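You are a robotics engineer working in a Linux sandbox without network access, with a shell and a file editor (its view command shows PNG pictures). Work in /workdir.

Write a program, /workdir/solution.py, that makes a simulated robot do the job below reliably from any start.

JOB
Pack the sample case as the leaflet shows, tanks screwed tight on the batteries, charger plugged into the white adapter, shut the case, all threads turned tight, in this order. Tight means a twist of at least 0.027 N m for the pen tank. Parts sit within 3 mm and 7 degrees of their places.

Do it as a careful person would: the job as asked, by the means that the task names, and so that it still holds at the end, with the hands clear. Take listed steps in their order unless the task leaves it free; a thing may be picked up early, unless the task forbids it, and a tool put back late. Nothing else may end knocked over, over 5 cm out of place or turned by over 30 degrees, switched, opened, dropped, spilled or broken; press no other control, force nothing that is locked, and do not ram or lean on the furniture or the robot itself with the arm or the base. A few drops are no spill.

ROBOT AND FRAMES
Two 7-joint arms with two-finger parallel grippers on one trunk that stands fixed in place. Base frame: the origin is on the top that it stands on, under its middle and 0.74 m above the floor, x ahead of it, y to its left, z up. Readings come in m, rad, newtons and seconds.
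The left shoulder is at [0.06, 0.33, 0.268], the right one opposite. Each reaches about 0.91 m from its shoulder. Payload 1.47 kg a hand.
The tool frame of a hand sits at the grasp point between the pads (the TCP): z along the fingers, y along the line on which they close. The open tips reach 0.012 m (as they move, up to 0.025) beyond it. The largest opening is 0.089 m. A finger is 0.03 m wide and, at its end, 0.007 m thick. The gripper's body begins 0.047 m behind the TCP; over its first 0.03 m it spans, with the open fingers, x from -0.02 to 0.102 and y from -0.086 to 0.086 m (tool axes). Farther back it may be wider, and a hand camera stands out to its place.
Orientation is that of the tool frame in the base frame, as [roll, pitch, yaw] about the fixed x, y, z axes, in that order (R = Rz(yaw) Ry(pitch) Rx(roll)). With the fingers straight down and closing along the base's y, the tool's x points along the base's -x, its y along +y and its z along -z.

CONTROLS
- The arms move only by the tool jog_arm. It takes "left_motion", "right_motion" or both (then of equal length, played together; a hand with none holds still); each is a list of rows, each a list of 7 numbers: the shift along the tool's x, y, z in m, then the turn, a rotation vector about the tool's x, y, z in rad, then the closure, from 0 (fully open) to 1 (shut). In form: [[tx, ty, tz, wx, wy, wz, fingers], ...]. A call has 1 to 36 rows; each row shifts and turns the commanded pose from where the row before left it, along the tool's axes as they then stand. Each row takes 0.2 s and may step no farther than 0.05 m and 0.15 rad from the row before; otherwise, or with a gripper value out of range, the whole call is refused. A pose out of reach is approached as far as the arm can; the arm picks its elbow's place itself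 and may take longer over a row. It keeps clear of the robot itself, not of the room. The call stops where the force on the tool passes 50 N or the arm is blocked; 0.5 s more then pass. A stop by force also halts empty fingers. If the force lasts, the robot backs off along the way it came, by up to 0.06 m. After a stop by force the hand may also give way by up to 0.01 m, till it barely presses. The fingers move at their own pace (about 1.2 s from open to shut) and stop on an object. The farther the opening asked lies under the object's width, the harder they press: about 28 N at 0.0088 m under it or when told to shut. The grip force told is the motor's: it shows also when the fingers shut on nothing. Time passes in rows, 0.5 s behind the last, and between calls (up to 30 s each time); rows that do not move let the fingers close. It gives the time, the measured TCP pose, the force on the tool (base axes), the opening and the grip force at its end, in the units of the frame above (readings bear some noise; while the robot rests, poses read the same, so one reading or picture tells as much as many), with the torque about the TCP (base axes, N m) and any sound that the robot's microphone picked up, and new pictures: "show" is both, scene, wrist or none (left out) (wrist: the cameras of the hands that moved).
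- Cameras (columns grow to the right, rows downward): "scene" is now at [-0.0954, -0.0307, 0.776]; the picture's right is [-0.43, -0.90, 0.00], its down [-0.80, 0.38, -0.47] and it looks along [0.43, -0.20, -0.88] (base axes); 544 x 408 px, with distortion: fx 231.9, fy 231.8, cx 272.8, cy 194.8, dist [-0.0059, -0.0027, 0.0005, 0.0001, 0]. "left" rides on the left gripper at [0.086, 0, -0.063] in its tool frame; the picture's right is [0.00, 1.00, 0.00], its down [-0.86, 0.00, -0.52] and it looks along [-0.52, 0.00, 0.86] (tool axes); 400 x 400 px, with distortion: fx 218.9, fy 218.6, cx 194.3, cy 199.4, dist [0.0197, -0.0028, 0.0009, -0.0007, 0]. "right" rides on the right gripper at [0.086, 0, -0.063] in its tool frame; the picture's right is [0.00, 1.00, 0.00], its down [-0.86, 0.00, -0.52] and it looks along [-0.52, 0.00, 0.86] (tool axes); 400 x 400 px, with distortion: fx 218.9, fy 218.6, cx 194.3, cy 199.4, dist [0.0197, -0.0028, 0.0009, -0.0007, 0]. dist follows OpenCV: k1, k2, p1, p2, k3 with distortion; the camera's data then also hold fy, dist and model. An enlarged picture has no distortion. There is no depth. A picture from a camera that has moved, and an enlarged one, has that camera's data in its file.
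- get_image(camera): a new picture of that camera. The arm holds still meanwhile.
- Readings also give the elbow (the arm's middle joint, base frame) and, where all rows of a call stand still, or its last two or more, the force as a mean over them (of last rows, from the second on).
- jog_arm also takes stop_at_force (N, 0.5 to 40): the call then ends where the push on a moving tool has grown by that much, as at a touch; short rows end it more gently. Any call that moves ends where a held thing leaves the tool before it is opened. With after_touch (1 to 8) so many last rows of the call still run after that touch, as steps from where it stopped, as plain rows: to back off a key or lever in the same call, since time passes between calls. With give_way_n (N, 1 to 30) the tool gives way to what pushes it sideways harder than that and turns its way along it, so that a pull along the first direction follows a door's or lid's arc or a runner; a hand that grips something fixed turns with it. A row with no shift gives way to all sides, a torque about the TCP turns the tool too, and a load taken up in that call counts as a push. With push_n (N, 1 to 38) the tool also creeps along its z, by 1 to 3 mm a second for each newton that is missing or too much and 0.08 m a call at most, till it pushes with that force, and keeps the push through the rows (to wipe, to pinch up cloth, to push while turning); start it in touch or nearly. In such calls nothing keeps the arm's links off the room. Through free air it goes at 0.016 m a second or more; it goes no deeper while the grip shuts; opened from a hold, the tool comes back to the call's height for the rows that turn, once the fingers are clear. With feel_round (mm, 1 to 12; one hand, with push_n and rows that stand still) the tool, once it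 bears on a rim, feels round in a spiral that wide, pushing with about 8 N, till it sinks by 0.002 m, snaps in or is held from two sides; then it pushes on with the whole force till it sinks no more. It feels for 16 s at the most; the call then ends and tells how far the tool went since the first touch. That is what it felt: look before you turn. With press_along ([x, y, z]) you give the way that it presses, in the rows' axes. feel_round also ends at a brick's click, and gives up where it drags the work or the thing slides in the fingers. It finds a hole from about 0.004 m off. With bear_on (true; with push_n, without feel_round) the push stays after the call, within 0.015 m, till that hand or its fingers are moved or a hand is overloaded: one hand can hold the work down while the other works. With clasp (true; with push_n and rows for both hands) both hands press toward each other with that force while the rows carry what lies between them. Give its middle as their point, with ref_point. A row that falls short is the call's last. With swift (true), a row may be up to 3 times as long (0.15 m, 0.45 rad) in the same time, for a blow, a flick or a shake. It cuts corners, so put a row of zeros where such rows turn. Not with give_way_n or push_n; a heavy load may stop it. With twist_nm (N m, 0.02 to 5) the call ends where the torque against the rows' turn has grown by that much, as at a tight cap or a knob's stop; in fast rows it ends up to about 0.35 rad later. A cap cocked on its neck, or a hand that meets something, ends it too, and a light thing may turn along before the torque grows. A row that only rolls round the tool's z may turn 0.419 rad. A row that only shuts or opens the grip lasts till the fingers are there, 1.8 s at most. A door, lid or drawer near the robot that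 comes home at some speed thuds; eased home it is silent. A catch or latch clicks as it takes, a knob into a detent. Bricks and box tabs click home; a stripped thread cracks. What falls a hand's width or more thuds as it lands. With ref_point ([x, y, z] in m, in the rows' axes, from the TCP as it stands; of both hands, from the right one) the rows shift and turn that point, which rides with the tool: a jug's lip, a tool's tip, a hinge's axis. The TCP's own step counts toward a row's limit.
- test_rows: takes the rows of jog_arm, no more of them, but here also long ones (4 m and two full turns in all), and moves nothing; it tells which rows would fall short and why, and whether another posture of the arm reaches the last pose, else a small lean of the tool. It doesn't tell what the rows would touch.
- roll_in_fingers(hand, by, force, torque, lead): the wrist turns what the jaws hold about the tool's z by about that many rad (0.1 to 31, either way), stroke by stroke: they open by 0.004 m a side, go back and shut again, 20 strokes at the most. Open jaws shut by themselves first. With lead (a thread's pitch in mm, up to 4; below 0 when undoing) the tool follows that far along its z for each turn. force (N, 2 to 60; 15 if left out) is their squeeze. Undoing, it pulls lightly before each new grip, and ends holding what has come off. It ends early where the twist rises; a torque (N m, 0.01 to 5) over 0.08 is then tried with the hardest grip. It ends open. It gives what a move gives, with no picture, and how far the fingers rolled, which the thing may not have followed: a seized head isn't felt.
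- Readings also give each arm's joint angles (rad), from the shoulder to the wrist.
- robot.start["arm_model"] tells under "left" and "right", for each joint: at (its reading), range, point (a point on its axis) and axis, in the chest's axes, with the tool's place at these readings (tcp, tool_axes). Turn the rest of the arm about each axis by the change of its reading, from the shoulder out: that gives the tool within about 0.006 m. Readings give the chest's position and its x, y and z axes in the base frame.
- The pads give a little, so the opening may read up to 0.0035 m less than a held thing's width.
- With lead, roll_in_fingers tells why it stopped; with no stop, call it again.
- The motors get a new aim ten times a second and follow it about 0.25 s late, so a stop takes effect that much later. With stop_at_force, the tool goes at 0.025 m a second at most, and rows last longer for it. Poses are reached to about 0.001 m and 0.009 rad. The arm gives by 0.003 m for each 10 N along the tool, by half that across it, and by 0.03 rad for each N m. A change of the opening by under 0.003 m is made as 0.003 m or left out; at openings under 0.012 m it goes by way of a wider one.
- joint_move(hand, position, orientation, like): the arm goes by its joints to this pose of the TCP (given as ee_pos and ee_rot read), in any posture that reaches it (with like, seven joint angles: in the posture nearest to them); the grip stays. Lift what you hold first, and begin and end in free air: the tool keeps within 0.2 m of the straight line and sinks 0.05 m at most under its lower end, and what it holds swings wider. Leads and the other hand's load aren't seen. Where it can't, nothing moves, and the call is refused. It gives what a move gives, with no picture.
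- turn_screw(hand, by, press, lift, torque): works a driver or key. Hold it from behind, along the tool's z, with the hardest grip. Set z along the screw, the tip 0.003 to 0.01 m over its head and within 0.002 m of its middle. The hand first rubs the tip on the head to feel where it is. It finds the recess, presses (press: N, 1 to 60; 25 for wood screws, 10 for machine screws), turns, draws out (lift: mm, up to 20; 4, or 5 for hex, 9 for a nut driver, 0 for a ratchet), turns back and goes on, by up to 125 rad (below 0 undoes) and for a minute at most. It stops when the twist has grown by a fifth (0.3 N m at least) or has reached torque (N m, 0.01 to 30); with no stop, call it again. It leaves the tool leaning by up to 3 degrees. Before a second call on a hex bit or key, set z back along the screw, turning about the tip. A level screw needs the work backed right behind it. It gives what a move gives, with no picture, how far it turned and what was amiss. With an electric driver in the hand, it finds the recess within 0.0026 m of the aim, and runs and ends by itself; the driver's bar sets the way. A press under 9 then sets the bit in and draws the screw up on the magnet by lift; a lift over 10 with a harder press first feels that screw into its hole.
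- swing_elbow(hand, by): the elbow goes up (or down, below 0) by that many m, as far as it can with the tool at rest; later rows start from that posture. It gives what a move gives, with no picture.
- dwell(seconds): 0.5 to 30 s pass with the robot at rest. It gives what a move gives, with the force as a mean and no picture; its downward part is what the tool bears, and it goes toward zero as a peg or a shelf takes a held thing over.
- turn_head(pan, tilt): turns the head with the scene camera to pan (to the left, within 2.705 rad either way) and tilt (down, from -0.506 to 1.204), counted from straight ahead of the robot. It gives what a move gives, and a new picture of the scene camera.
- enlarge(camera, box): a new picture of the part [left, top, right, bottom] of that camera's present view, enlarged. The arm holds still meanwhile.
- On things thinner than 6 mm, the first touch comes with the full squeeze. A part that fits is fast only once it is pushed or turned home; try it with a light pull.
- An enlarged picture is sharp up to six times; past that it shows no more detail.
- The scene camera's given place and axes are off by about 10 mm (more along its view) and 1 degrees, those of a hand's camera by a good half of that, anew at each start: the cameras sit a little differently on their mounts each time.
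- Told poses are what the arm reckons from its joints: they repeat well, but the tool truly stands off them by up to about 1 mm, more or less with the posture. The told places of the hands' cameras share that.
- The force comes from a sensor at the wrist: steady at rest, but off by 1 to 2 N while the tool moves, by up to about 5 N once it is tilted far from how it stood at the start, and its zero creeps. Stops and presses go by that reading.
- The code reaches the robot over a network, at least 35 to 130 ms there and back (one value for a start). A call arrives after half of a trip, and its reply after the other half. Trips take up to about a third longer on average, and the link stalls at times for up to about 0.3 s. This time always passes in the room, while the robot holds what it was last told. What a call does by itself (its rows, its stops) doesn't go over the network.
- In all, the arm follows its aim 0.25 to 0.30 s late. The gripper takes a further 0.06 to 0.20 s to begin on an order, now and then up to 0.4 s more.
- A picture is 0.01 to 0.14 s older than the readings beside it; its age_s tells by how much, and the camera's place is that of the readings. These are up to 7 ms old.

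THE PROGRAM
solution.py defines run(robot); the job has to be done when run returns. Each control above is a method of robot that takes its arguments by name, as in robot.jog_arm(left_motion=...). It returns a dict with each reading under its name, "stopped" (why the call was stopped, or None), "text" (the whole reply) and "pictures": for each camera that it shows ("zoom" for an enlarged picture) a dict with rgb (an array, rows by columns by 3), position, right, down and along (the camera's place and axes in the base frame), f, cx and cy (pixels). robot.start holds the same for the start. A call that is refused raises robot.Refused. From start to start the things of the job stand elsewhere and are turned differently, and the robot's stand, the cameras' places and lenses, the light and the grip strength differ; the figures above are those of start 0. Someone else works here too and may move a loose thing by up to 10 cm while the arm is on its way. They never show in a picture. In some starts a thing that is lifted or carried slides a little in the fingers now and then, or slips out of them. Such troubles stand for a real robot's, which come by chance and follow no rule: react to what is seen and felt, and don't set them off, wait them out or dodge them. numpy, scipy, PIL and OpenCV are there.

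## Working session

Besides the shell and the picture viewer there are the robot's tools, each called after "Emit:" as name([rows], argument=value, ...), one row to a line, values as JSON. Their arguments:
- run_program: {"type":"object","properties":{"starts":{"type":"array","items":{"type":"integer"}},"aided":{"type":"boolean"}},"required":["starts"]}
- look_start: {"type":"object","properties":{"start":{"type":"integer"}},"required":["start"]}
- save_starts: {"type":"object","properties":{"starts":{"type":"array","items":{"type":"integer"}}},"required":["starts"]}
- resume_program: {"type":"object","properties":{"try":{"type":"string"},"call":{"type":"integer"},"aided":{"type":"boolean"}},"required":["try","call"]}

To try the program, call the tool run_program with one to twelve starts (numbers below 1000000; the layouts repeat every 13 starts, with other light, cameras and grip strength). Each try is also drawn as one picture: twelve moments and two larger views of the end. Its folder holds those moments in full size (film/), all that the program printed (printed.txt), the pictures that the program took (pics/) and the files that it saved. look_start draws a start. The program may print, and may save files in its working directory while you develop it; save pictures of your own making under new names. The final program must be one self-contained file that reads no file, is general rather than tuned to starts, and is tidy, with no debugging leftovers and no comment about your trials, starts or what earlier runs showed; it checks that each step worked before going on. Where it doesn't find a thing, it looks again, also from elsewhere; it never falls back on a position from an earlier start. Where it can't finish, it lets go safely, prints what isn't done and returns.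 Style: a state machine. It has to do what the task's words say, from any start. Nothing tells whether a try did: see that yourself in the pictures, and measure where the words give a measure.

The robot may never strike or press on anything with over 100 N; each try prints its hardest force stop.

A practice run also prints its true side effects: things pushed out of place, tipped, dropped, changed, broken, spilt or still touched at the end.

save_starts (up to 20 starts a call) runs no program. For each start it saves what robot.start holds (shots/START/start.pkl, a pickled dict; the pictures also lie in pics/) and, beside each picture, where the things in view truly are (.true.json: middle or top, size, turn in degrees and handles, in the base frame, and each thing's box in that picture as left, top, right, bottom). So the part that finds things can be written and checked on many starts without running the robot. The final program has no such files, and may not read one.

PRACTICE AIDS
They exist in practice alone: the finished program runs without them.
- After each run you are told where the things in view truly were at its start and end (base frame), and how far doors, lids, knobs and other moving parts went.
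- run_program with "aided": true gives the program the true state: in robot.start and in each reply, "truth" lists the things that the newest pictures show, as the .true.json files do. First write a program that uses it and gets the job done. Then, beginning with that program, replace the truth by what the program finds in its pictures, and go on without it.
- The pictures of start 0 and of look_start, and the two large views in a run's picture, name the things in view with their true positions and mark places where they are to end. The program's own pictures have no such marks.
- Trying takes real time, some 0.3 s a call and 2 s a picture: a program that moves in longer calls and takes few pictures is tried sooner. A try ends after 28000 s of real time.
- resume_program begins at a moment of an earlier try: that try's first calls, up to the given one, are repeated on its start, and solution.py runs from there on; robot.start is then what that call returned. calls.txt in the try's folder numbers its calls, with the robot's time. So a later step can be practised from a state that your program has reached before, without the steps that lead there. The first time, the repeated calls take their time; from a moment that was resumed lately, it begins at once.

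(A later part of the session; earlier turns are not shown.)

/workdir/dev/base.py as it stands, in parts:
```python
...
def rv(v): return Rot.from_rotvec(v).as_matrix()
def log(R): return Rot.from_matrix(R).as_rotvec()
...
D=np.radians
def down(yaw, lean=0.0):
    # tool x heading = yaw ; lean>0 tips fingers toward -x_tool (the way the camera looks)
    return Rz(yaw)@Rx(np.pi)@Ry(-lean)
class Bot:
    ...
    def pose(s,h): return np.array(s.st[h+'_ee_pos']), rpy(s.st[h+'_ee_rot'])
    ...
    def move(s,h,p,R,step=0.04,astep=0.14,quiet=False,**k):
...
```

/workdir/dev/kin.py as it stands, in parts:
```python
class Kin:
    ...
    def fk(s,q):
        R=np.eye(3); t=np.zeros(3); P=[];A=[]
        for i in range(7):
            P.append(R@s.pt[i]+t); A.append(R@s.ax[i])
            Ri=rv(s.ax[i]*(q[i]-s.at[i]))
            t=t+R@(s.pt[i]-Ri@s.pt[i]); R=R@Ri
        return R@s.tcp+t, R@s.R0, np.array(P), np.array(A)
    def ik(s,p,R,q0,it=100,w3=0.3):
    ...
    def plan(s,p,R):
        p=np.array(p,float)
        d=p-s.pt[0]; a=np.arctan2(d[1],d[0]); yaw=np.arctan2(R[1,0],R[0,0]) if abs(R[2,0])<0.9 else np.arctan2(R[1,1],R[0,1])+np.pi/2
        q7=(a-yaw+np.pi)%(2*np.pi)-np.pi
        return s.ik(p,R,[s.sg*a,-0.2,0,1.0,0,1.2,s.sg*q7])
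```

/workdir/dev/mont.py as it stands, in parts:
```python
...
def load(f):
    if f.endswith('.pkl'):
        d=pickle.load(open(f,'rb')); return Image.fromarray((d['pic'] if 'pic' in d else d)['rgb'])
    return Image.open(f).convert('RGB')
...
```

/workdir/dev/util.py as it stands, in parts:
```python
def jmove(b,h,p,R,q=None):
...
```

```bash
cd /workdir && cat dev/e1.py dev/vis0.py dev/ba.py dev/mont.py; ls dev runs shots shots/0
```

```text
def run(robot):
    b=Bot(robot)
    t=[x for x in robot.start['truth'] if x['name']=='sample case'][0]
    C=np.array(t['centre'])+[0,0,0.012]; cy=D(t['yaw']-90); Rc=Rz(cy)
    jmove(b,'right',[0.36,-0.62,0.3],down(D(-30)))
    jmove(b,'left',[0.40,0.1,0.3],down(D(0)))
    for h,park in [('left',[0.38,0.15,0.15]),('right',[0.38,-0.72,0.15])]:
        b.move(h,np.array(park)+[0,0,0.1],down(0),quiet=True)
        b.move(h,park,down(0),quiet=True)
        for c,boxes in [(0,[[0,225,130,355],[265,225,395,355]]),(0.5,[[95,215,295,415-15]]),(0.84,[[130,220,260,350]])]:
            setgrip(b,h,c)
            for j,bx in enumerate(boxes): b.shot(h,f'{h}_f{c}_{j}',bx)
        b.move(h,np.array(park)+[0.04,0,0.15],down(0),quiet=True)
        b.move(h,[0.42,C[1],0.3],down(0),quiet=True)
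        V=[(0,15,0.24,0.02,0.02),(0,40,0.2,0.02,0.05),(0,37,0.15,0.03,0.07),(45,35,0.22,0.04,0.05),(85,35,0.2,0.06,0.04),(40,15,0.2,0.06,0.04),(-40,35,0.22,0.04,0.04),(-80,35,0.2,0.06,0.0),(-10,55,0.25,0.02,0.03)]
        if h=='right': V=[(0,20,0.24,0.04,0.0),(0,40,0.2,0.03,-0.05),(0,37,0.15,0.03,0.07),(45,35,0.22,0.06,0.0),(85,35,0.2,0.07,-0.03),(40,20,0.2,0.07,0.04),(-40,35,0.22,0.06,0.0),(-80,35,0.2,0.07,0.04),(-10,55,0.25,0.02,-0.04)]
        for k,(yaw,off,dist,x,y) in enumerate(V):
            P=C+Rc@[x,y,0]
            p,R=view_pose(P,cy+D(yaw),D(off),dist)
            b.move(h,p,R,quiet=True)
            b.shot(h,f'{h}_c{k}',[90,70,300,280])
            if k==2:
                for j,d in enumerate([0.0003,0.0003,0.0003,-0.0003,-0.0003]):
                    p=p+[d,d,d]; b.move(h,p,R,quiet=True); b.shot(h,f'{h}_s{j}',[90,70,300,280])
        b.move(h,[0.42,C[1],0.3],down(0),quiet=True)
        b.move(h,np.array(park)+[0,0,0.15],down(0),quiet=True)
import cv2, pickle, numpy as np
def projd(pic,P):
    d=np.asarray(P,float)-pic['position']
    z=d@pic['along']; x=(d@pic['right'])/z; y=(d@pic['down'])/z
    if 'dist' in pic:
        k1,k2,p1,p2,k3=pic['dist']; r2=x*x+y*y; g=1+k1*r2+k2*r2*r2
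        x,y=x*g+2*p1*x*y+p2*(r2+2*x*x), y*g+p1*(r2+2*y*y)+2*p2*x*y
    return np.stack([pic['cx']+pic['f']*x,pic['cy']+pic.get('fy',pic['f'])*y],-1)
def rect(pic,o,yaw,xr,yr,res):
    # picture up = +x, picture left = +y
    xs=np.arange(xr[1],xr[0],-res); ys=np.arange(yr[1],yr[0],-res)
    X,Y=np.meshgrid(xs,ys,indexing='ij')
    c,s=np.cos(yaw),np.sin(yaw)
    P=np.stack([o[0]+c*X-s*Y,o[1]+s*X+c*Y,o[2]+0*X],-1)
    uv=projd(pic,P).astype(np.float32)
    return cv2.remap(pic['rgb'],uv[...,0],uv[...,1],cv2.INTER_CUBIC)
def grid(im,xr,yr,res,step=0.01):
    im=im.copy()
    for x in np.arange(np.ceil(xr[0]/step),xr[1]/step)*step:
        r=int(round((xr[1]-x)/res)); im[max(0,min(r,len(im)-1)),::4]=(0,255,255); cv2.putText(im,f'{x*1000:.0f}',(0,r),0,0.4,(255,255,0))
    for y in np.arange(np.ceil(yr[0]/step),yr[1]/step)*step:
        r=int(round((yr[1]-y)/res)); im[::4,max(0,min(r,im.shape[1]-1))]=(0,255,255); cv2.putText(im,f'{y*1000:.0f}',(r,12),0,0.4,(255,255,0))
    return im
def L(f): return pickle.load(open(f,'rb'))
exec(open('/workdir/dev/base.py').read()); exec(open('/workdir/dev/vis0.py').read())
from PIL import Image
A0=np.arctan2(0.518,0.8555); M0=np.array([[0,1,0],[-np.cos(A0),0,-np.sin(A0)],[-np.sin(A0),0,np.cos(A0)]]).T; P0=np.array([0.086,0,-0.063])
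def campose(p): return np.array(p['position']),Rot.from_matrix(np.c_[p['right'],p['down'],p['along']]).as_matrix()
def pix(p,c): return np.stack([p['cx']+p['f']*c[...,0]/c[...,2],p['cy']+p['f']*c[...,1]/c[...,2]],-1)
def gray(p): return cv2.GaussianBlur(p['rgb'].astype(np.float32).mean(2),(0,0),0.7)
def search(g,u,t,rng,pol=True):
    n=np.c_[t[:,1],-t[:,0]]
    s=np.arange(-rng-1,rng+1.01,0.5)
    prof=0
    for a in (-1.5,0,1.5):
        q=(u[:,None]+s[None,:,None]*n[:,None]+a*t[:,None]).astype(np.float32)
        prof=prof+cv2.remap(g,q[...,0],q[...,1],cv2.INTER_LINEAR,borderValue=np.nan)/3
    d=(prof[:,2:]-prof[:,:-2]); s=s[1:-1]
    if not pol: d=np.abs(d)
    ok=np.isfinite(d).all(1); d=np.nan_to_num(d)
    k=np.argmax((d*np.exp(-0.5*(s/rng)**2))[:,1:-1],1)+1; i=np.arange(len(k))
    for _ in range(2):
        k=np.clip(k+(d[i,k+1]>d[i,k])-1*(d[i,k-1]>d[i,k]),1,len(s)-2)
    a,b,c=d[i,k-1],d[i,k],d[i,k+1]
    ok&=(b>=a)&(b>=c)&(b>2.0)
    off=s[k]+0.25*(a-c)/np.minimum(a-2*b+c,-1e-6)
    return u+off[:,None]*n,n,ok,b
# case model: rectangles x0,x1,y0,y1 ; circles x,y,r (mm)
RECTS=dict(penA=[56.4,71.4,-113.6,32.5],penB=[24,39.1,-113.6,32.5],pslot=[12.8,80.7,-66.4,-38.6],carh=[14.7,40.5,89.2,110.6],carb=[17.2,38.4,51.1,89.3],cslot=[3.6,51.7,60.8,82.7],
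 chg=[-34.2,-0.2,46.9,68.1],adp=[-75.3,-34.1,42,73.2],bslot=[-39.2,-17.9,-121,34.5])
for i,y in enumerate([13.7,-24.4,-62.5,-100.6]):
    RECTS[f'b{i}']=[-51,-7.8,y-10,y+10]; RECTS[f'c{i}']=[-71.1,-50.9,y-8.1,y+8.1]
CIRC=dict(k0=[63.7,107.7,6.6],k1=[63.7,81.7,6.6],k2=[63.7,55.7,6.6],tin=[-52,100,16.2])
def case_samples():
    P=[];T=[];Jm=[];names=[];idx=0
    def inside(p,me,m):
        for k,r in RECTS.items():
            if k!=me and r[0]-m<p[0]<r[1]+m and r[2]-m<p[1]<r[3]+m: return True
    for k,r in RECTS.items():
        for e in range(4):
            ax=e//2; lo,hi=(r[2],r[3]) if ax==0 else (r[0],r[1])
            for s in np.linspace(lo+1.5,hi-1.5,max(2,int((hi-lo)/2.5))):
                p=[r[e],s] if ax==0 else [s,r[e]]
                if inside(p,k,1.0): continue
                n=np.zeros(2); n[ax]=1 if e%2 else -1
                P.append(p);T.append([n[1],-n[0]]);Jm.append([(idx+e,np.eye(2)[ax])])
        names+=[f'{k}{e}' for e in range(4)]; idx+=4
    for k,c in CIRC.items():
        for a in np.linspace(0,2*np.pi,int(c[2]*3),endpoint=False):
            n=np.array([np.cos(a),np.sin(a)]); P.append(c[:2]+c[2]*n);T.append([n[1],-n[0]]);Jm.append([(idx,np.eye(2)[0]),(idx+1,np.eye(2)[1]),(idx+2,n)])
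        idx+=3
    B=np.zeros((len(P),3,idx))
    for i,l in enumerate(Jm):
        for j,v in l: B[i,:2,j]=v
    return np.c_[P,np.zeros(len(P))]/1000,np.c_[T,np.zeros(len(P))],B
def fit_view(p,t,R,P,T,ranges=(14,10,6,4,2.5,2,2),mask=None):
    # t,R : camera pose in the model frame
    g=gray(p)
    for rng in ranges:
        c=(P-t)@R; u=pix(p,c); tt=pix(p,c+1e-4*T@R)-u; tt/=np.linalg.norm(tt,axis=1)[:,None]
        m,n,ok,st=search(g,u,tt,rng)
        if mask is not None: ok&=mask(u)
        for it in range(4):
            c=(P-t)@R; r=((pix(p,c)-m)*n).sum(1)
            dc=p['f']/c[:,2:]*np.c_[n,-(n*c[:,:2]).sum(1)/c[:,2]]
            J=np.c_[-dc,np.cross(dc,c)]
            w=ok*np.minimum(st/8,1)/(1+(r/max(0.3,rng/6))**2)**2
            d=-np.linalg.solve(J.T@(J*w[:,None])+np.diag([1e4]*3+[1e3]*3)*(rng>3),J.T@(w*r))
            t=t+R@d[:3];R=R@rv(d[3:])
    return t,R,r,w,J,dc,m
def finger_mask(p):
    g=cv2.GaussianBlur(p['rgb'].astype(np.float32).mean(2),(0,0),1.5)
    def f(u):
        x=(u[:,0]-p['cx'])/p['f'];y=(u[:,1]-p['cy'])/p['f']
        return ~((y>0.03)&(np.abs(x)<0.19+0.45*(y-0.03)))
    return f
def ztip(w):
    y=0.035465-(0.0887-w)/2
    return 0.012+np.sqrt(0.055**2-y*y)-0.042039
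# edges: axis, fixed two coordinates (x, y beyond the pad face, z beyond the tip), span
FE=[(2,[16,7,0],(-14,-5),1),(1,[15,0,-1],(2.8,6.2),1),(0,[0,0,-1],(-11,10),-1),(2,[-15,0,0],(-30,-6),-1),(2,[8,13,0],(-27,-14),1),(1,[6.5,0,-8.5],(10,12),1)]
def finger_samples(w,FE):
    P=[];T=[];B=[]
    for sg in (-1,1):
        for k,(ax,p,(a,b),pol) in enumerate(FE):
            for s in np.linspace(a,b,6 if ax==1 else 10):
                q=np.array(p,float); q[ax]=s; q/=1000
                P.append([q[0],sg*(q[1]+w/2),q[2]+ztip(w)]); t=np.eye(3)[ax]*[1,sg,1]
                T.append(t*sg*{0:1,1:1,2:-1}[ax]*(pol if ax==2 else 1))
                m=np.zeros((3,3*len(FE)))
                for j in range(3):
                    if j!=ax: m[j,3*k+j]=[1,sg,1][j]
                B.append(m)
    return np.array(P),np.array(T),np.array(B)
import sys,pickle,numpy as np
from PIL import Image, ImageDraw
def load(f):
    if f.endswith('.pkl'):
        d=pickle.load(open(f,'rb')); return Image.fromarray((d['pic'] if 'pic' in d else d)['rgb'])
    return Image.open(f).convert('RGB')
def mont(files,out,cols=3,scale=1.0,rot=0):
    ims=[load(f).rotate(rot,expand=True) for f in files]
    ims=[i.resize((int(i.width*scale),int(i.height*scale)),Image.LANCZOS) for i in ims]
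    w=max(i.width for i in ims);h=max(i.height for i in ims)
    W=Image.new('RGB',(w*min(cols,len(ims)),h*((len(ims)+cols-1)//cols)))
    for k,i in enumerate(ims):
        ImageDraw.Draw(i).text((3,3),files[k].split('/')[-1],fill=(255,255,0))
        W.paste(i,((k%cols)*w,(k//cols)*h))
    W.save(out)
if __name__=='__main__':
    mont(sys.argv[5:],sys.argv[1],int(sys.argv[2]),float(sys.argv[3]),int(sys.argv[4]))
dev:
ba.py
base.py
e1.py
fe.pkl
he.pkl
kin.py
mont.py
util.py
views.pkl
vis0.py

runs:
002_start1
003_start0
004_start0
005_start0
006_start0
007_start0
008_start0
008_start3
008_start7

shots:
0
1
10
11
12
2
3
4
5
6
7
8
9

shots/0:
pics
start.pkl
```

```bash
cd /workdir && ls start0/pics shots/0/pics pics; cat shots/0/pics/000_scene.true.json | head -c 6000
```

```text
pics:
all_scene.png
m1.png
m2.png
m3.png

shots/0/pics:
000_left.json
000_left.png
000_left.true.json
000_right.json
000_right.png
000_right.true.json
000_scene.json
000_scene.png
000_scene.true.json

start0/pics:
000_left.json
000_left.png
000_right.json
000_right.png
000_scene.json
000_scene.png
{"time_s": 0.0, "things": [{"name": "sample case", "centre": [0.294, -0.224, 0.013], "size": [0.25, 0.176, 0.026], "yaw": 75.0, "tilt": 0, "foot_top_z": [0.0, 0.026], "box": [239, 163, 311, 197]}, {"name": "white pen battery", "centre": [0.31, -0.514, 0.02], "size": [0.014, 0.014, 0.082], "yaw": -157.0, "tilt": 90, "foot_top_z": [0.013, 0.027], "box": [334, 149, 347, 165]}, {"name": "purple pen battery", "centre": [0.264, -0.534, 0.02], "size": [0.014, 0.014, 0.082], "yaw": -157.0, "tilt": 90, "foot_top_z": [0.013, 0.027], "box": [344, 156, 359, 172]}, {"name": "cherry sample bottle", "centre": [0.162, -0.579, 0.02], "size": [0.019, 0.019, 0.062], "yaw": -67.0, "tilt": 90, "foot_top_z": [0.011, 0.029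], "box": [369, 173, 385, 185]}, {"name": "white mains adapter", "centre": [0.178, -0.044, 0.02], "size": [0.03, 0.024, 0.04], "yaw": 93.0, "tilt": 90, "foot_top_z": [0.008, 0.032], "box": [236, 228, 250, 244]}, {"name": "car adapter", "centre": [0.168, 0.054, 0.02], "size": [0.025, 0.025, 0.058], "yaw": -177.0, "tilt": 90, "foot_top_z": [0.008, 0.032], "box": [206, 245, 224, 259]}, {"name": "seal tin", "centre": [0.321, 0.093, 0.014], "size": [0.031, 0.031, 0.02], "yaw": 93.0, "tilt": 0, "foot_top_z": [0.004, 0.024], "box": [185, 212, 196, 222]}, {"name": "pen tank", "centre": [0.372, -0.016, 0.02], "size": [0.014, 0.014, 0.067], "yaw": -177.0, "tilt": 90, "foot_top_z": [0.013, 0.027], "box": [207, 188, 225, 198]}, {"name": "pen tank", "centre": [0.322, -0.018, 0.02], "size": [0.014, 0.014, 0.067], "yaw": -177.0, "tilt": 90, "foot_top_z": [0.013, 0.027], "box": [212, 199, 230, 209]}, {"name": "plug-in charger", "centre": [0.252, -0.04, 0.02], "size": [0.02, 0.014, 0.044], "yaw": 93.0, "tilt": 90, "foot_top_z": [0.013, 0.027], "box": [229, 211, 238, 224]}, {"name": "parts board", "centre": [0.264, 0.035, 0.009], "size": [0.23, 0.26, 0.018], "yaw": 93.0, "tilt": 0, "foot_top_z": [0.0, 0.018], "box": [170, 184, 259, 277]}, {"name": "sample case lid", "centre": [0.179, -0.194, 0.113], "handles": [[0.176, -0.193, 0.206]], "moves": "turns", "axis": [-0.26, -0.97, 0.0], "pivot": [0.208, -0.202, 0.026], "now": 98.0, "shut_open": [0.0, 100.0], "box": [239, 183, 329, 221]}]}
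```

View /workdir/start0/pics/000_scene.png

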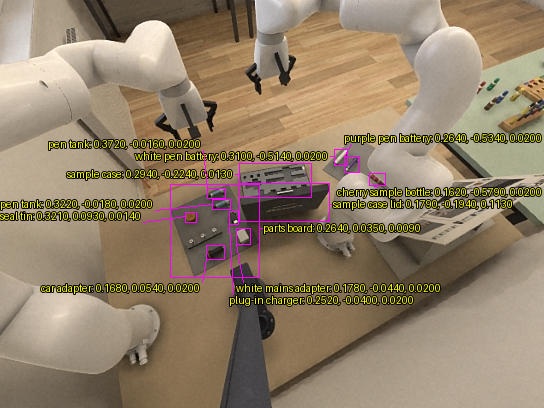

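```bash
cd /workdir && python3 dev/mont.py pics/m1.png 3 1.2 0 runs/005_start0/boardL.pkl runs/005_start0/boardR.pkl runs/005_start0/case.pkl; ls runs/003_start0 runs/004_start0 runs/005_start0 runs/006_start0
```

```text
runs/003_start0:
calls.txt
film
film.png
leaf.pkl
leaf0.pkl
leaf1.pkl
leaf2.pkl
leaf3.pkl
leaf4.pkl
leaf5.pkl
leaf6.pkl
pics
printed.txt
solution.py

runs/004_start0:
calls.txt
film
film.png
leaf.pkl
leaf0.pkl
leaf1.pkl
leaf2.pkl
leaf3.pkl
leaf4.pkl
leaf5.pkl
leaf6.pkl
pics
printed.txt
solution.py

runs/005_start0:
boardL.pkl
boardR.pkl
calls.txt
case.pkl
film
film.png
leaf0.pkl
leaf1.pkl
leaf2.pkl
leaf3.pkl
leaf4.pkl
leafb.pkl
leafb0.pkl
leafb1.pkl
leafb2.pkl
leafb3.pkl
pics
printed.txt
solution.py

runs/006_start0:
adp0.pkl
adp1.pkl
adp2.pkl
bat0.pkl
bat1.pkl
bat2.pkl
bot0.pkl
bot1.pkl
bot2.pkl
calls.txt
car0.pkl
car1.pkl
car2.pkl
case0.pkl
case0_0.pkl
case0_1.pkl
case0_2.pkl
case0_3.pkl
case1.pkl
case1_0.pkl
case1_1.pkl
case1_2.pkl
case1_3.pkl
case2.pkl
case3.pkl
case4.pkl
chg0.pkl
chg1.pkl
chg2.pkl
coil0.pkl
coil1.pkl
film
film.png
lid.pkl
lid1.pkl
pics
printed.txt
solution.py
tank0.pkl
tank1.pkl
tank2.pkl
tin0.pkl
tin1.pkl
```

View /workdir/pics/m1.png

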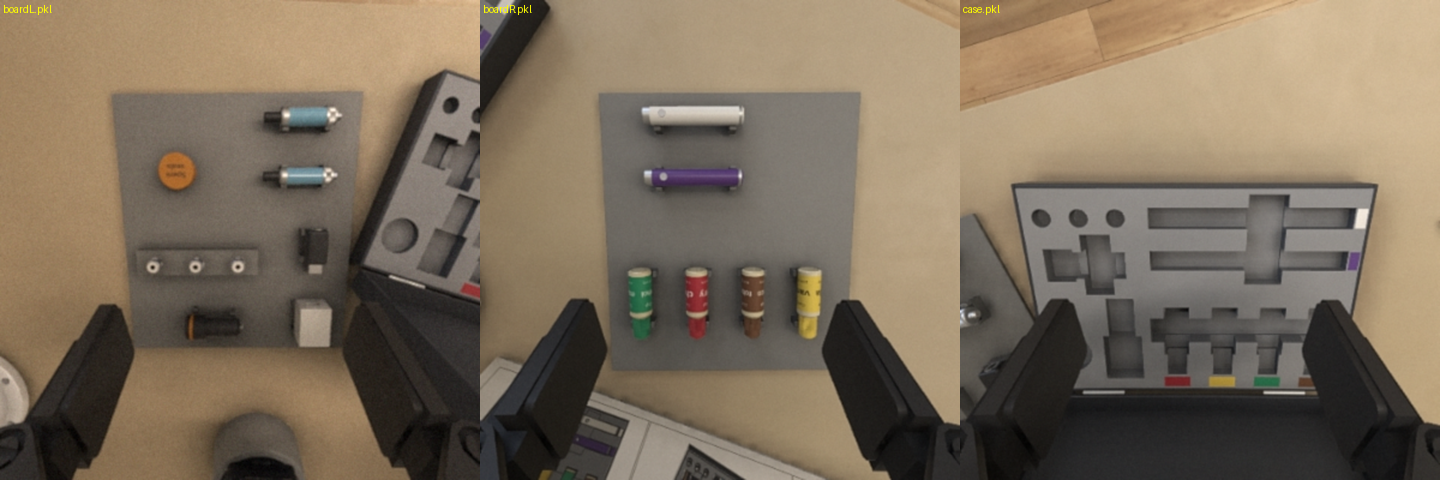

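```bash
cd /workdir && cat > dev/e1.py <<'EOF'
def run(robot):
    b=Bot(robot)
    jmove(b,'left',[0.40,0.15,0.3],down(D(0)))
    jmove(b,'right',[0.36,-0.62,0.3],down(D(-30)))
    k=Kin(robot.start,'right'); rec=[]
    def q(): return np.array(b.st['right_joint angles'])
    p=np.array([0.42,-0.5,0.2]); R=down(D(-20))
    for q3 in (0,0.8,-0.8):
        q0,e=k.plan(p,R); q0[2]=q3; q0[0]-=q3; q0,e=k.ik(p,R,q0,w3=0)
        t0=b.st['t']; qa=q(); jmove(b,'right',p,R,q0); print('like',q0,'got',q(),'dq',np.abs(q()-qa).max(),'dt',b.st['t']-t0,'err',(b.pose('right')[0]-p)*1000)
        for d,y,l in [((0,0,-.05),-20,0),((0,0,0),-20,0),((0,0,0),-20,0),((0,0,-.1),-20,0),((-.08,-.05,-.1),-20,15),((-.08,-.05,-.1),40,15),((0.05,.15,-.05),40,-25),((0,0,0),-20,0)]:
            qa=q(); c0=b.cmd['right']; b.move('right',p+d,down(D(y),D(l)),quiet=True)
            qe=qa.copy()
            for s in np.linspace(0,1,12)[1:]:
                qe,_=k.ik(c0[0]+s*(p+d-c0[0]),c0[1]@rv(s*log(c0[1].T@down(D(y),D(l)))),qe,it=16,w3=0)
            print('  jog',d,y,l,q(),'emul diff',q()-qe); rec.append((qa,c0,b.cmd['right'],q()))
    pickle.dump(rec,open('rec.pkl','wb'))
    for dq in (0.05,0.2,0.5,1.0):
        qa=q(); qb=qa+[dq*0.3,0,0,0,0,0,dq]; pp,RR,_,_=k.fk(qb); t0=b.st['t']; r=jmove(b,'right',pp,RR,qb); print('jm',dq,b.st['t']-t0,q()-qb)
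        pp,RR,_,_=k.fk(qa); r=jmove(b,'right',pp,RR,qa)
    print(r['text'])
    print(robot.test_rows(right_motion=[[-0.1,0,0,0,0,0,0],[-0.1,0,0,0,0,0,0],[-0.1,0,0,0,0,0,0],[-0.05,0,0,0,0,0,0]]))
EOF
cat dev/base.py dev/kin.py dev/util.py dev/e1.py > solution.py
```

```text
(no output)
```

Emit:
run_program(starts=[0])

```text
start 0: the program ran to its end; ended at 63 s after 38 calls; force stops 0; side effects: none; picture: runs/009_start0/film.png
truly, at the start (base frame, m): sample case middle [0.294, -0.224, 0.013], turned 75.0 degrees; white pen battery middle [0.31, -0.514, 0.02], turned -157.0 degrees; purple pen battery middle [0.264, -0.534, 0.02], turned -157.0 degrees; cherry sample bottle middle [0.162, -0.579, 0.02], turned -67.0 degrees; white mains adapter middle [0.178, -0.044, 0.02], turned 93.0 degrees; car adapter middle [0.168, 0.054, 0.02], turned -177.0 degrees; seal tin middle [0.321, 0.093, 0.014], turned 93.0 degrees; pen tank middle [0.372, -0.016, 0.02], turned -177.0 degrees; pen tank middle [0.322, -0.018, 0.02], turned -177.0 degrees; plug-in charger middle [0.252, -0.04, 0.02], turned 93.0 degrees; parts board middle [0.264, 0.035, 0.009], turned 93.0 degrees; sample case lid middle [0.179, -0.194, 0.113], turned to 98.0 degrees (shut 0.0, open 100.0)
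truly, at the end (base frame, m): sample case middle [0.294, -0.224, 0.013], turned 75.0 degrees; white pen battery middle [0.31, -0.514, 0.02], turned -157.0 degrees; purple pen battery middle [0.264, -0.534, 0.02], turned -157.0 degrees; tobacco sample bottle middle [0.182, -0.625, 0.02], turned -67.0 degrees; menthol sample bottle middle [0.143, -0.533, 0.02], turned -67.0 degrees; vanilla sample bottle middle [0.202, -0.671, 0.02], turned -67.0 degrees; cherry sample bottle middle [0.162, -0.579, 0.02], turned -67.0 degrees; white mains adapter middle [0.178, -0.044, 0.02], turned 93.0 degrees; car adapter middle [0.168, 0.054, 0.02], turned -177.0 degrees; seal tin middle [0.321, 0.093, 0.014], turned 93.0 degrees; pen tank middle [0.372, -0.016, 0.02], turned -177.0 degrees; pen tank middle [0.322, -0.018, 0.02], turned -177.0 degrees; plug-in charger middle [0.252, -0.04, 0.02], turned 93.0 degrees; parts board middle [0.226, -0.584, 0.009], turned 113.0 degrees; parts board middle [0.264, 0.035, 0.009], turned 93.0 degrees; sample case lid middle [0.179, -0.194, 0.113], turned to 98.0 degrees (shut 0.0, open 100.0)
truly, parts that move: sample case lid turns from 0 (shut) to 100 (open) degrees: 98 at the start, 98 to 98 on the way, 98 at the end
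diff [-0.01   -0.0024  0.0095  0.002  -0.001   0.0008 -0.0014]
  jog (0, 0, 0) -20 0 [ 0.264 -0.267 -0.667  2.344 -0.194  1.016  0.065] emul diff [-0.0078 -0.0026  0.0082  0.0049 -0.0011 -0.0032  0.0001]
  jog (0, 0, 0) -20 0 [ 0.264 -0.267 -0.668  2.342 -0.192  1.018  0.065] emul diff [-0.0009 -0.004   0.0008  0.0028 -0.0016 -0.0008  0.0022]
  jog (0, 0, -0.1) -20 0 [ 0.284 -0.035 -0.726  2.478 -0.035  0.688 -0.066] emul diff [-0.0145 -0.0005  0.0148 -0.0011  0.0016 -0.0002 -0.0014]
  jog (-0.08, -0.05, -0.1) -20 15 [ 0.18   0.019 -0.81   2.395 -0.07   0.986 -0.236] emul diff [-0.0128 -0.0042  0.0106  0.0024 -0.0043 -0.      0.0015]
  jog (-0.08, -0.05, -0.1) 40 15 [ 0.201 -0.133 -0.745  2.545 -0.461  0.84  -0.902] emul diff [-0.022  -0.0014  0.0239  0.0027  0.0014  0.0012 -0.0031]
  jog (0.05, 0.15, -0.05) 40 -25 [ 0.66  -0.346 -0.829  2.653  0.168  0.45  -1.009] emul diff [ 0.0436 -0.0166 -0.047  -0.     -0.062   0.0018  0.0544]
  jog (0, 0, 0) -20 0 [ 0.122 -0.237 -0.539  2.337 -0.14   1.018  0.021] emul diff [-0.0106  0.0035  0.0065 -0.0037  0.0062  0.0056 -0.0059]
jm 0.05 0.9000000000000057 [-0.013  0.001  0.012  0.     0.004  0.    -0.003]
jm 0.2 1.0999999999999943 [-0.054  0.005  0.051  0.003  0.014 -0.002 -0.015]
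jm 0.5 1.5 [-0.031  0.002  0.031  0.003  0.005 -0.004 -0.002]
jm 1.0 2.0 [-0.021  0.     0.021  0.005  0.004 -0.004 -0.002]
t: 62.6
left_ee_pos: [0.3996, 0.1498, 0.3003]
left_ee_rot: [-3.138, -0.001, 0.002]
left_wrist_force: [0.3, 0.2, -0.2]
left_ft_torque: [-0.03, 0.05, 0.0]
left_grip_width: 0.0887
left_finger_force: 0.0
left_joint angles: [0.454, -0.321, 0.031, 2.159, 0.005, 1.304, 0.483]
left_elbow: [0.0211, 0.347, 0.5631]
right_ee_pos: [0.4182, -0.5026, 0.2008]
right_ee_rot: [-3.133, 0.005, -0.358]
right_wrist_force: [-0.2, -0.5, 0.0]
right_ft_torque: [0.07, -0.04, 0.01]
right_grip_width: 0.0887
right_finger_force: 0.0
right_joint angles: [0.138, -0.241, -0.56, 2.335, -0.14, 1.021, 0.021]
right_elbow: [0.0371, -0.361, 0.5629]
chest position: [-0.0001, 0.0001, 0.2679]
chest axes: [[1.0, -0.0001, 0.0], [0.0001, 1.0, 0.0], [0.0, 0.0, 1.0]]
head pan, tilt: [-0.442, 1.08]
{'stopped': None, 'text': "right hand would fall short: row 3, 4 (row 3: the arm would meet the robot's body; short by 0.03 m and 0.0 rad; no clear posture reaches the last pose from here)", 'right hand would fall short': "row 3, 4 (row 3: the arm would meet the robot's body; short by 0.03 m and 0.0 rad; no clear posture reaches the last pose from here)", 'pictures': {}}
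```

```bash
cd /workdir && head -22 runs/009_start0/printed.txt; head -c 1500 runs/009_start0/calls.txt
```

```text
like [-0.441  -0.2046  0.      2.3428  0.0001  1.0033 -0.092 ] got [-0.449 -0.201  0.007  2.34   0.     1.007 -0.093] dq 0.28500000000000014 dt 1.3999999999999995 err [ 0.1 -0.1  0. ]
  jog (0, 0, -0.05) -20 0 [-0.445 -0.127  0.003  2.421  0.     0.85  -0.091] emul diff [ 0.0035  0.0024 -0.0043 -0.0021 -0.0014  0.0022  0.002 ]
  jog (0, 0, 0) -20 0 [-0.442 -0.208  0.002  2.346  0.     1.002 -0.091] emul diff [ 0.0024 -0.0034 -0.0012  0.0032 -0.0009 -0.0013  0.0016]
  jog (0, 0, 0) -20 0 [-0.442 -0.206  0.002  2.344  0.     1.004 -0.091] emul diff [ 0.0004 -0.0014  0.0007  0.0012 -0.0004  0.0007  0.0013]
  jog (0, 0, -0.1) -20 0 [-0.435 -0.026 -0.005  2.478  0.     0.691 -0.089] emul diff [ 0.0074 -0.0006 -0.0064 -0.0012 -0.0002  0.0032  0.0031]
  jog (-0.08, -0.05, -0.1) -20 15 [-0.524  0.016 -0.106  2.391 -0.079  0.991 -0.229] emul diff [ 0.0039 -0.     -0.0073 -0.0012  0.0042  0.0038 -0.0059]
  jog (-0.08, -0.05, -0.1) 40 15 [-0.464 -0.098 -0.082  2.55  -0.354  0.808 -0.983] emul diff [ 0.0111 -0.001  -0.0112 -0.0002  0.002   0.0015 -0.0026]
  jog (0.05, 0.15, -0.05) 40 -25 [-0.066 -0.229 -0.077  2.621  0.616  0.539 -1.342] emul diff [ 0.0112  0.0012 -0.0125 -0.0025 -0.0146  0.0036  0.0122]
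  jog (0, 0, 0) -20 0 [-0.49  -0.206  0.045  2.344  0.01   1.004 -0.099] emul diff [ 0.0109 -0.0011 -0.0123  0.0012 -0.0039  0.0006  0.0042]
like [-1.1955 -0.2731  0.7136  2.3382  0.2086  1.0218 -0.2615] got [-1.147 -0.265  0.668  2.34   0.19   1.018 -0.244] dq 0.657 dt 1.6999999999999993 err [-0.1 -0.2  0.1]
  jog (0, 0, -0.05) -20 0 [-1.143 -0.169  0.693  2.424  0.141  0.853 -0.199] emul diff [ 0.0159  0.0009 -0.0147  0.0031 -0.0053 -0.0026  0.0066]
  jog (0, 0, 0) -20 0 [-1.117 -0.262  0.642  2.344  0.182  1.014 -0.237] emul diff [ 0.0151 -0.0023 -0.013   0.0049 -0.003  -0.0038  0.0054]
  jog (0, 0, 0) -20 0 [-1.119 -0.26   0.644  2.342  0.18   1.016 -0.236] emul diff [-0.001  -0.0029  0.002   0.0027 -0.0001 -0.001   0.0024]
  jog (0, 0, -0.1) -20 0 [-1.122 -0.033  0.682  2.48   0.031  0.689 -0.113] emul diff [ 0.0268  0.0003 -0.0268  0.0012 -0.0033  0.0008  0.0046]
  jog (-0.08, -0.05, -0.1) -20 15 [-1.194  0.012  0.565  2.4   -0.091  0.983 -0.216] emul diff [ 0.021  -0.0074 -0.0243  0.0082  0.0062 -0.0053 -0.0045]
  jog (-0.08, -0.05, -0.1) 40 15 [-1.201 -0.124  0.656  2.555 -0.244  0.787 -1.072] emul diff [-0.0686 -0.0061  0.0674 -0.0006  0.0156  0.0016 -0.0175]
  jog (0.05, 0.15, -0.05) 40 -25 [-0.733 -0.264  0.581  2.595  0.846  0.642 -1.51 ] emul diff [ 0.0044  0.0032 -0.0055 -0.0023 -0.0073  0.0005  0.0019]
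  jog (0, 0, 0) -20 0 [-1.222 -0.283  0.735  2.34   0.22   1.023 -0.274] emul diff [ 0.0058 -0.0023 -0.0081  0.0024 -0.0014 -0.0011 -0.0021]
like [ 0.3133 -0.2734 -0.7134  2.3384 -0.2086  1.0219  0.0776] got [ 0.279 -0.267 -0.682  2.34  -0.197  1.018  0.068] dq 1.501 dt 2.700000000000003 err [0.2 0.  0.2]
  jog (0, 0, -0.05) -20 0 [ 0.283 -0.175 -0.714  2.423 -0.152  0.857  0.024] emul diff [-0.01   -0.0024  0.0095  0.002  -0.001   0.0008 -0.0014]
  jog (0, 0, 0) -20 0 [ 0.264 -0.267 -0.667  2.344 -0.194  1.016  0.065] emul diff [-0.0078 -0.0026  0.0082  0.0049 -0.0011 -0.0032  0.0001]
  jog (0, 0, 0) -20 0 [ 0.264 -0.267 -0.668  2.342 -0.192  1.018  0.065] emul diff [-0.0009 -0.004   0.0008  0.0028 -0.0016 -0.0008  0.0022]
1 4.0 s joint_move
2 7.8 s joint_move
3 9.2 s joint_move
4 10.3 s jog_arm
5 11.4 s jog_arm
6 12.3 s jog_arm
7 13.6 s jog_arm
8 14.9 s jog_arm
9 17.2 s jog_arm
10 19.3 s jog_arm
11 21.8 s jog_arm
12 23.5 s joint_move
13 24.6 s jog_arm
14 25.7 s jog_arm
15 26.6 s jog_arm
16 27.9 s jog_arm
17 29.2 s jog_arm
18 31.5 s jog_arm
19 33.6 s jog_arm
20 36.3 s jog_arm
21 39.0 s joint_move
22 40.0 s jog_arm
23 41.1 s jog_arm
24 42.1 s jog_arm
25 43.4 s jog_arm
26 44.8 s jog_arm
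27 47.1 s jog_arm
28 49.3 s jog_arm
29 51.8 s jog_arm
30 52.7 s joint_move
31 53.7 s joint_move
32 54.8 s joint_move
33 55.8 s joint_move
34 57.3 s joint_move
35 58.7 s joint_move
36 60.7 s joint_move
37 62.6 s joint_move
38 62.8 s test_rows
```

```bash
cd /workdir && cat > dev/lay.py <<'EOF'
import json,glob,numpy as np
def layout(s):
    T={}
    for f in glob.glob(f'/workdir/shots/{s}/pics/*.true.json'):
        for t in json.load(open(f))['things']:
            T[(t['name'],tuple(t['centre']))]=t
    return list(T.values())
if __name__=='__main__':
  for s in range(13):
    T=layout(s); B=[t for t in T if t['name']=='parts board']
    print(s,[(t['name'][:9],t['centre'][:2],t.get('yaw',t.get('now'))) for t in T if t['name'] in('parts board','sample case','sample case lid') or 'leaf' in t['name'] or 'stand' in t['name']])
    o=[]
    for t in T:
        if 'case' in t['name'] or 'board' in t['name'] or 'leaf' in t['name']: continue
        b=[b for b in B if (b['centre'][1]>-.25)==(t['centre'][1]>-.3)]
        if not b: o.append((t['name'][:6],'abs',t['centre'][:2],t['yaw'])); continue
        b=b[0]; a=np.radians(b['yaw']-90); d=np.array(t['centre'][:2])-b['centre'][:2]
        o.append((t['name'][:7],int(round(1000*(d@[np.cos(a),np.sin(a)]))),int(round(1000*(d@[-np.sin(a),np.cos(a)])))))
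    if s<4 or s==12: print('    ',sorted(o))
EOF
python3 dev/lay.py
```

```text
0 [('sample ca', [0.294, -0.224], 75.0), ('parts boa', [0.264, 0.035], 93.0), ('sample ca', [0.179, -0.194], 98.0)]
     [('car ada', -95, 24), ('cherry', 'abs', [0.162, -0.579], -67.0), ('pen tan', 55, -56), ('pen tan', 105, -57), ('plug-in', -16, -74), ('purple', 'abs', [0.264, -0.534], -157.0), ('seal ti', 60, 55), ('white ', 'abs', [0.31, -0.514], -157.0), ('white m', -90, -74)]
1 [('sample ca', [0.268, -0.287], 93.0)]
     [('car ad', 'abs', [0.109, 0.078], -173.0), ('cherry', 'abs', [0.179, -0.513], -95.0), ('mentho', 'abs', [0.183, -0.463], -95.0), ('pen ta', 'abs', [0.268, 0.017], -173.0), ('pen ta', 'abs', [0.317, 0.023], -173.0), ('plug-i', 'abs', [0.199, -0.01], 97.0), ('purple', 'abs', [0.29, -0.521], 175.0), ('seal t', 'abs', [0.259, 0.128], 97.0), ('spare ', 'abs', [0.168, 0.142], 97.0), ('spare ', 'abs', [0.173, 0.103], 97.0), ('spare ', 'abs', [0.178, 0.063], 97.0), ('tobacc', 'abs', [0.175, -0.563], -95.0), ('vanill', 'abs', [0.171, -0.613], -95.0), ('white ', 'abs', [0.126, -0.019], 97.0), ('white ', 'abs', [0.34, -0.525], 175.0)]
2 [('sample ca', [0.277, -0.225], 58.0), ('sample ca', [0.177, -0.163], 97.3), ('parts boa', [0.239, 0.088], 84.0)]
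     [('car ada', -95, 23), ('cherry', 'abs', [0.244, -0.537], -105.0), ('mentho', 'abs', [0.257, -0.488], -105.0), ('pen tan', 54, -57), ('pen tan', 104, -56), ('plug-in', -16, -75), ('purple', 'abs', [0.352, -0.564], 165.0), ('seal ti', 60, 55), ('spare c', -28, 0), ('spare c', -28, 39), ('spare c', -28, 79), ('white ', 'abs', [0.4, -0.577], 165.0), ('white m', -91, -76)]
3 [('sample ca', [0.281, -0.243], 84.0)]
     [('car ad', 'abs', [0.153, 0.06], -178.0), ('cherry', 'abs', [0.19, -0.505], -118.0), ('mentho', 'abs', [0.214, -0.461], -118.0), ('pen ta', 'abs', [0.306, -0.015], -178.0), ('pen ta', 'abs', [0.356, -0.013], -178.0), ('plug-i', 'abs', [0.236, -0.036], 92.0), ('purple', 'abs', [0.288, -0.557], 152.0), ('seal t', 'abs', [0.307, 0.097], 92.0), ('spare ', 'abs', [0.218, 0.119], 92.0), ('spare ', 'abs', [0.22, 0.079], 92.0), ('spare ', 'abs', [0.221, 0.039], 92.0), ('tobacc', 'abs', [0.167, -0.549], -118.0), ('vanill', 'abs', [0.143, -0.593], -118.0), ('white ', 'abs', [0.162, -0.039], 92.0), ('white ', 'abs', [0.332, -0.58], 152.0)]
4 [('sample ca', [0.253, -0.228], 96.0), ('parts boa', [0.223, 0.07], 84.0), ('sample ca', [0.136, -0.239], 97.1)]
5 [('sample ca', [0.268, -0.283], 94.0)]
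6 [('sample ca', [0.281, -0.251], 115.0)]
7 [('sample ca', [0.3, -0.206], 88.0), ('sample ca', [-0.051, -0.613], 87.0), ('sample ca', [0.178, -0.202], 100.0)]
8 [('sample ca', [0.262, -0.259], 99.0)]
9 [('sample ca', [0.301, -0.258], 77.0), ('sample ca', [-0.047, -0.612], 86.0), ('sample ca', [0.183, -0.23], 100.0), ('parts boa', [0.235, 0.09], 82.0)]
10 [('sample ca', [0.296, -0.229], 74.0)]
11 [('sample ca', [0.275, -0.28], 85.0), ('sample ca', [-0.03, -0.624], 89.0), ('parts boa', [0.23, -0.586], 92.0)]
12 [('sample ca', [0.277, -0.243], 90.0), ('sample ca', [-0.089, -0.665], 96.0), ('parts boa', [0.227, 0.072], 92.0), ('parts boa', [0.184, -0.523], 96.0)]
     [('car ada', -95, 24), ('cherry ', -56, 30), ('menthol', -56, 80), ('pen tan', 56, -56), ('pen tan', 106, -56), ('plug-in', -16, -75), ('purple ', 55, 31), ('seal ti', 60, 56), ('tobacco', -56, -19), ('vanilla', -56, -70), ('white m', -90, -75), ('white p', 105, 31)]
```

View /workdir/pics/all_scene.png

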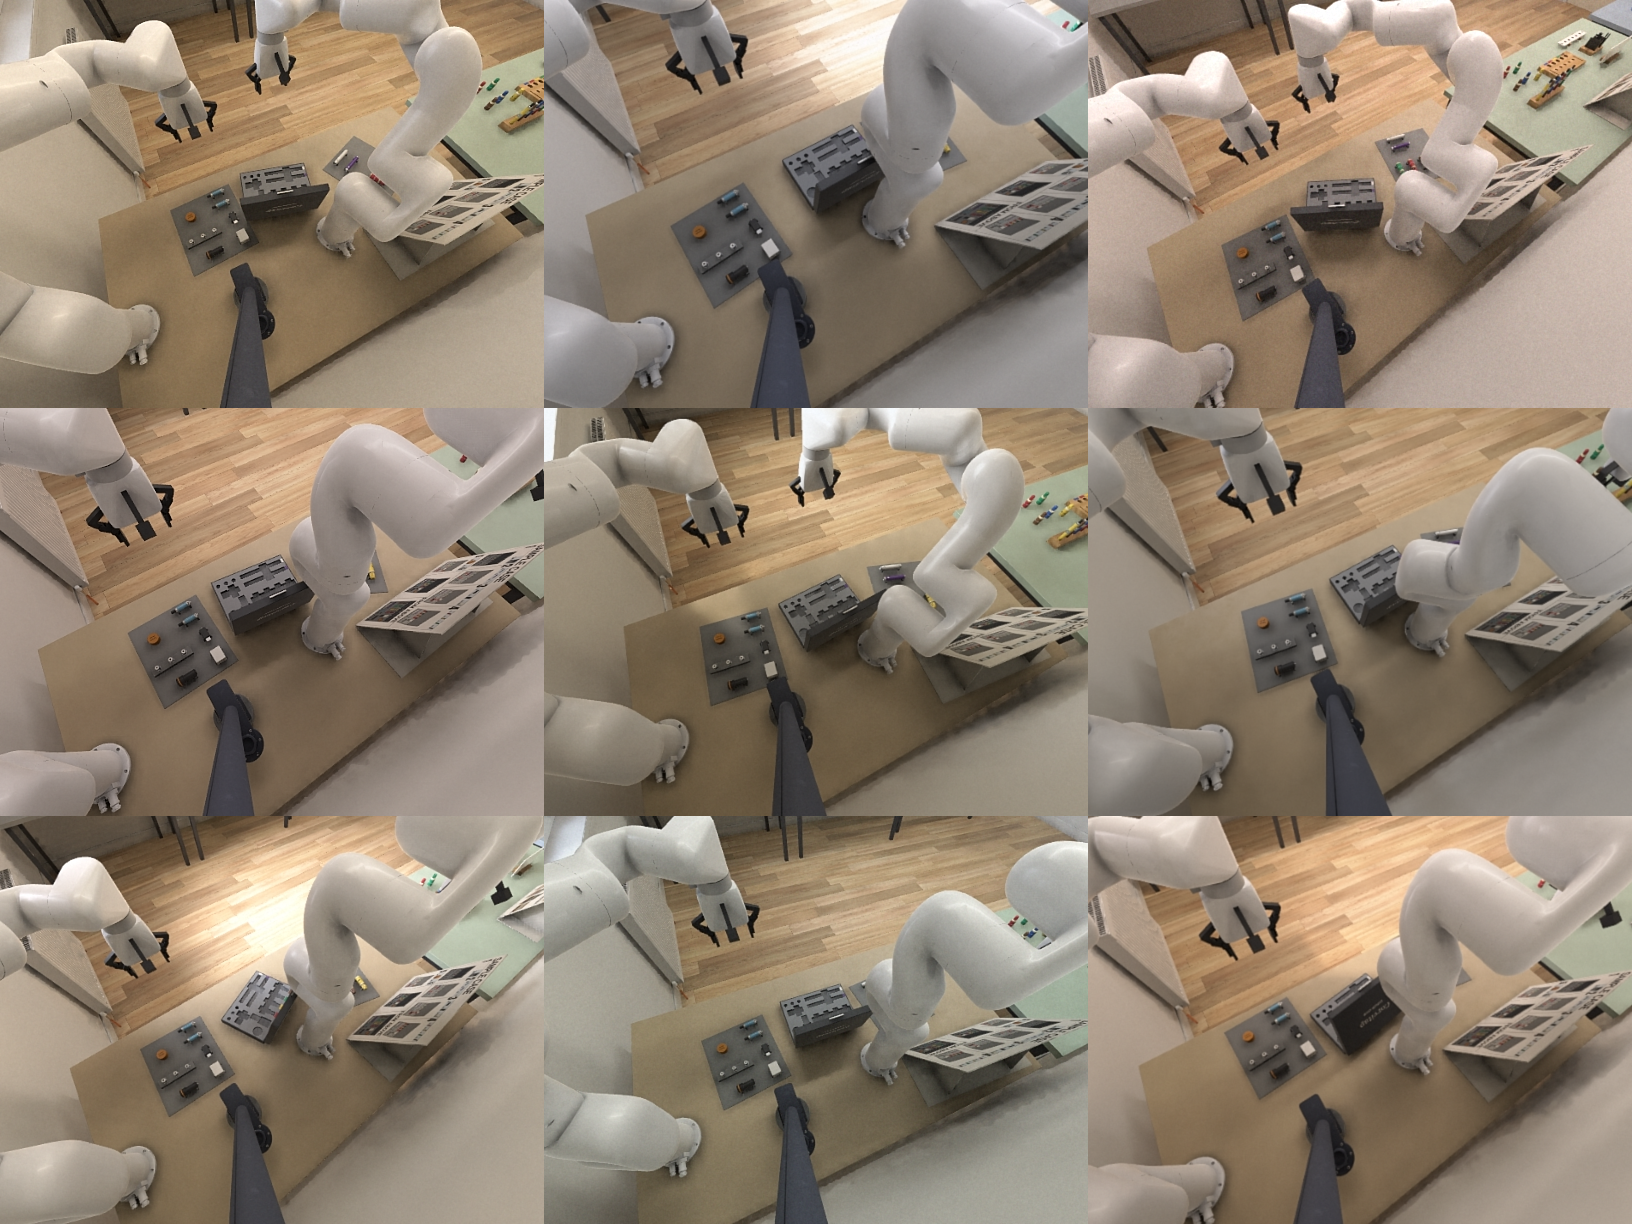

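```bash
cd /workdir
cd runs/006_start0 && python3 ../../dev/mont.py ../../pics/m1.png 4 1.0 0 tank1.pkl tank2.pkl chg1.pkl chg2.pkl adp1.pkl car2.pkl bat1.pkl bot2.pkl coil0.pkl coil1.pkl tin1.pkl car1.pkl
```

```text
(no output)
```

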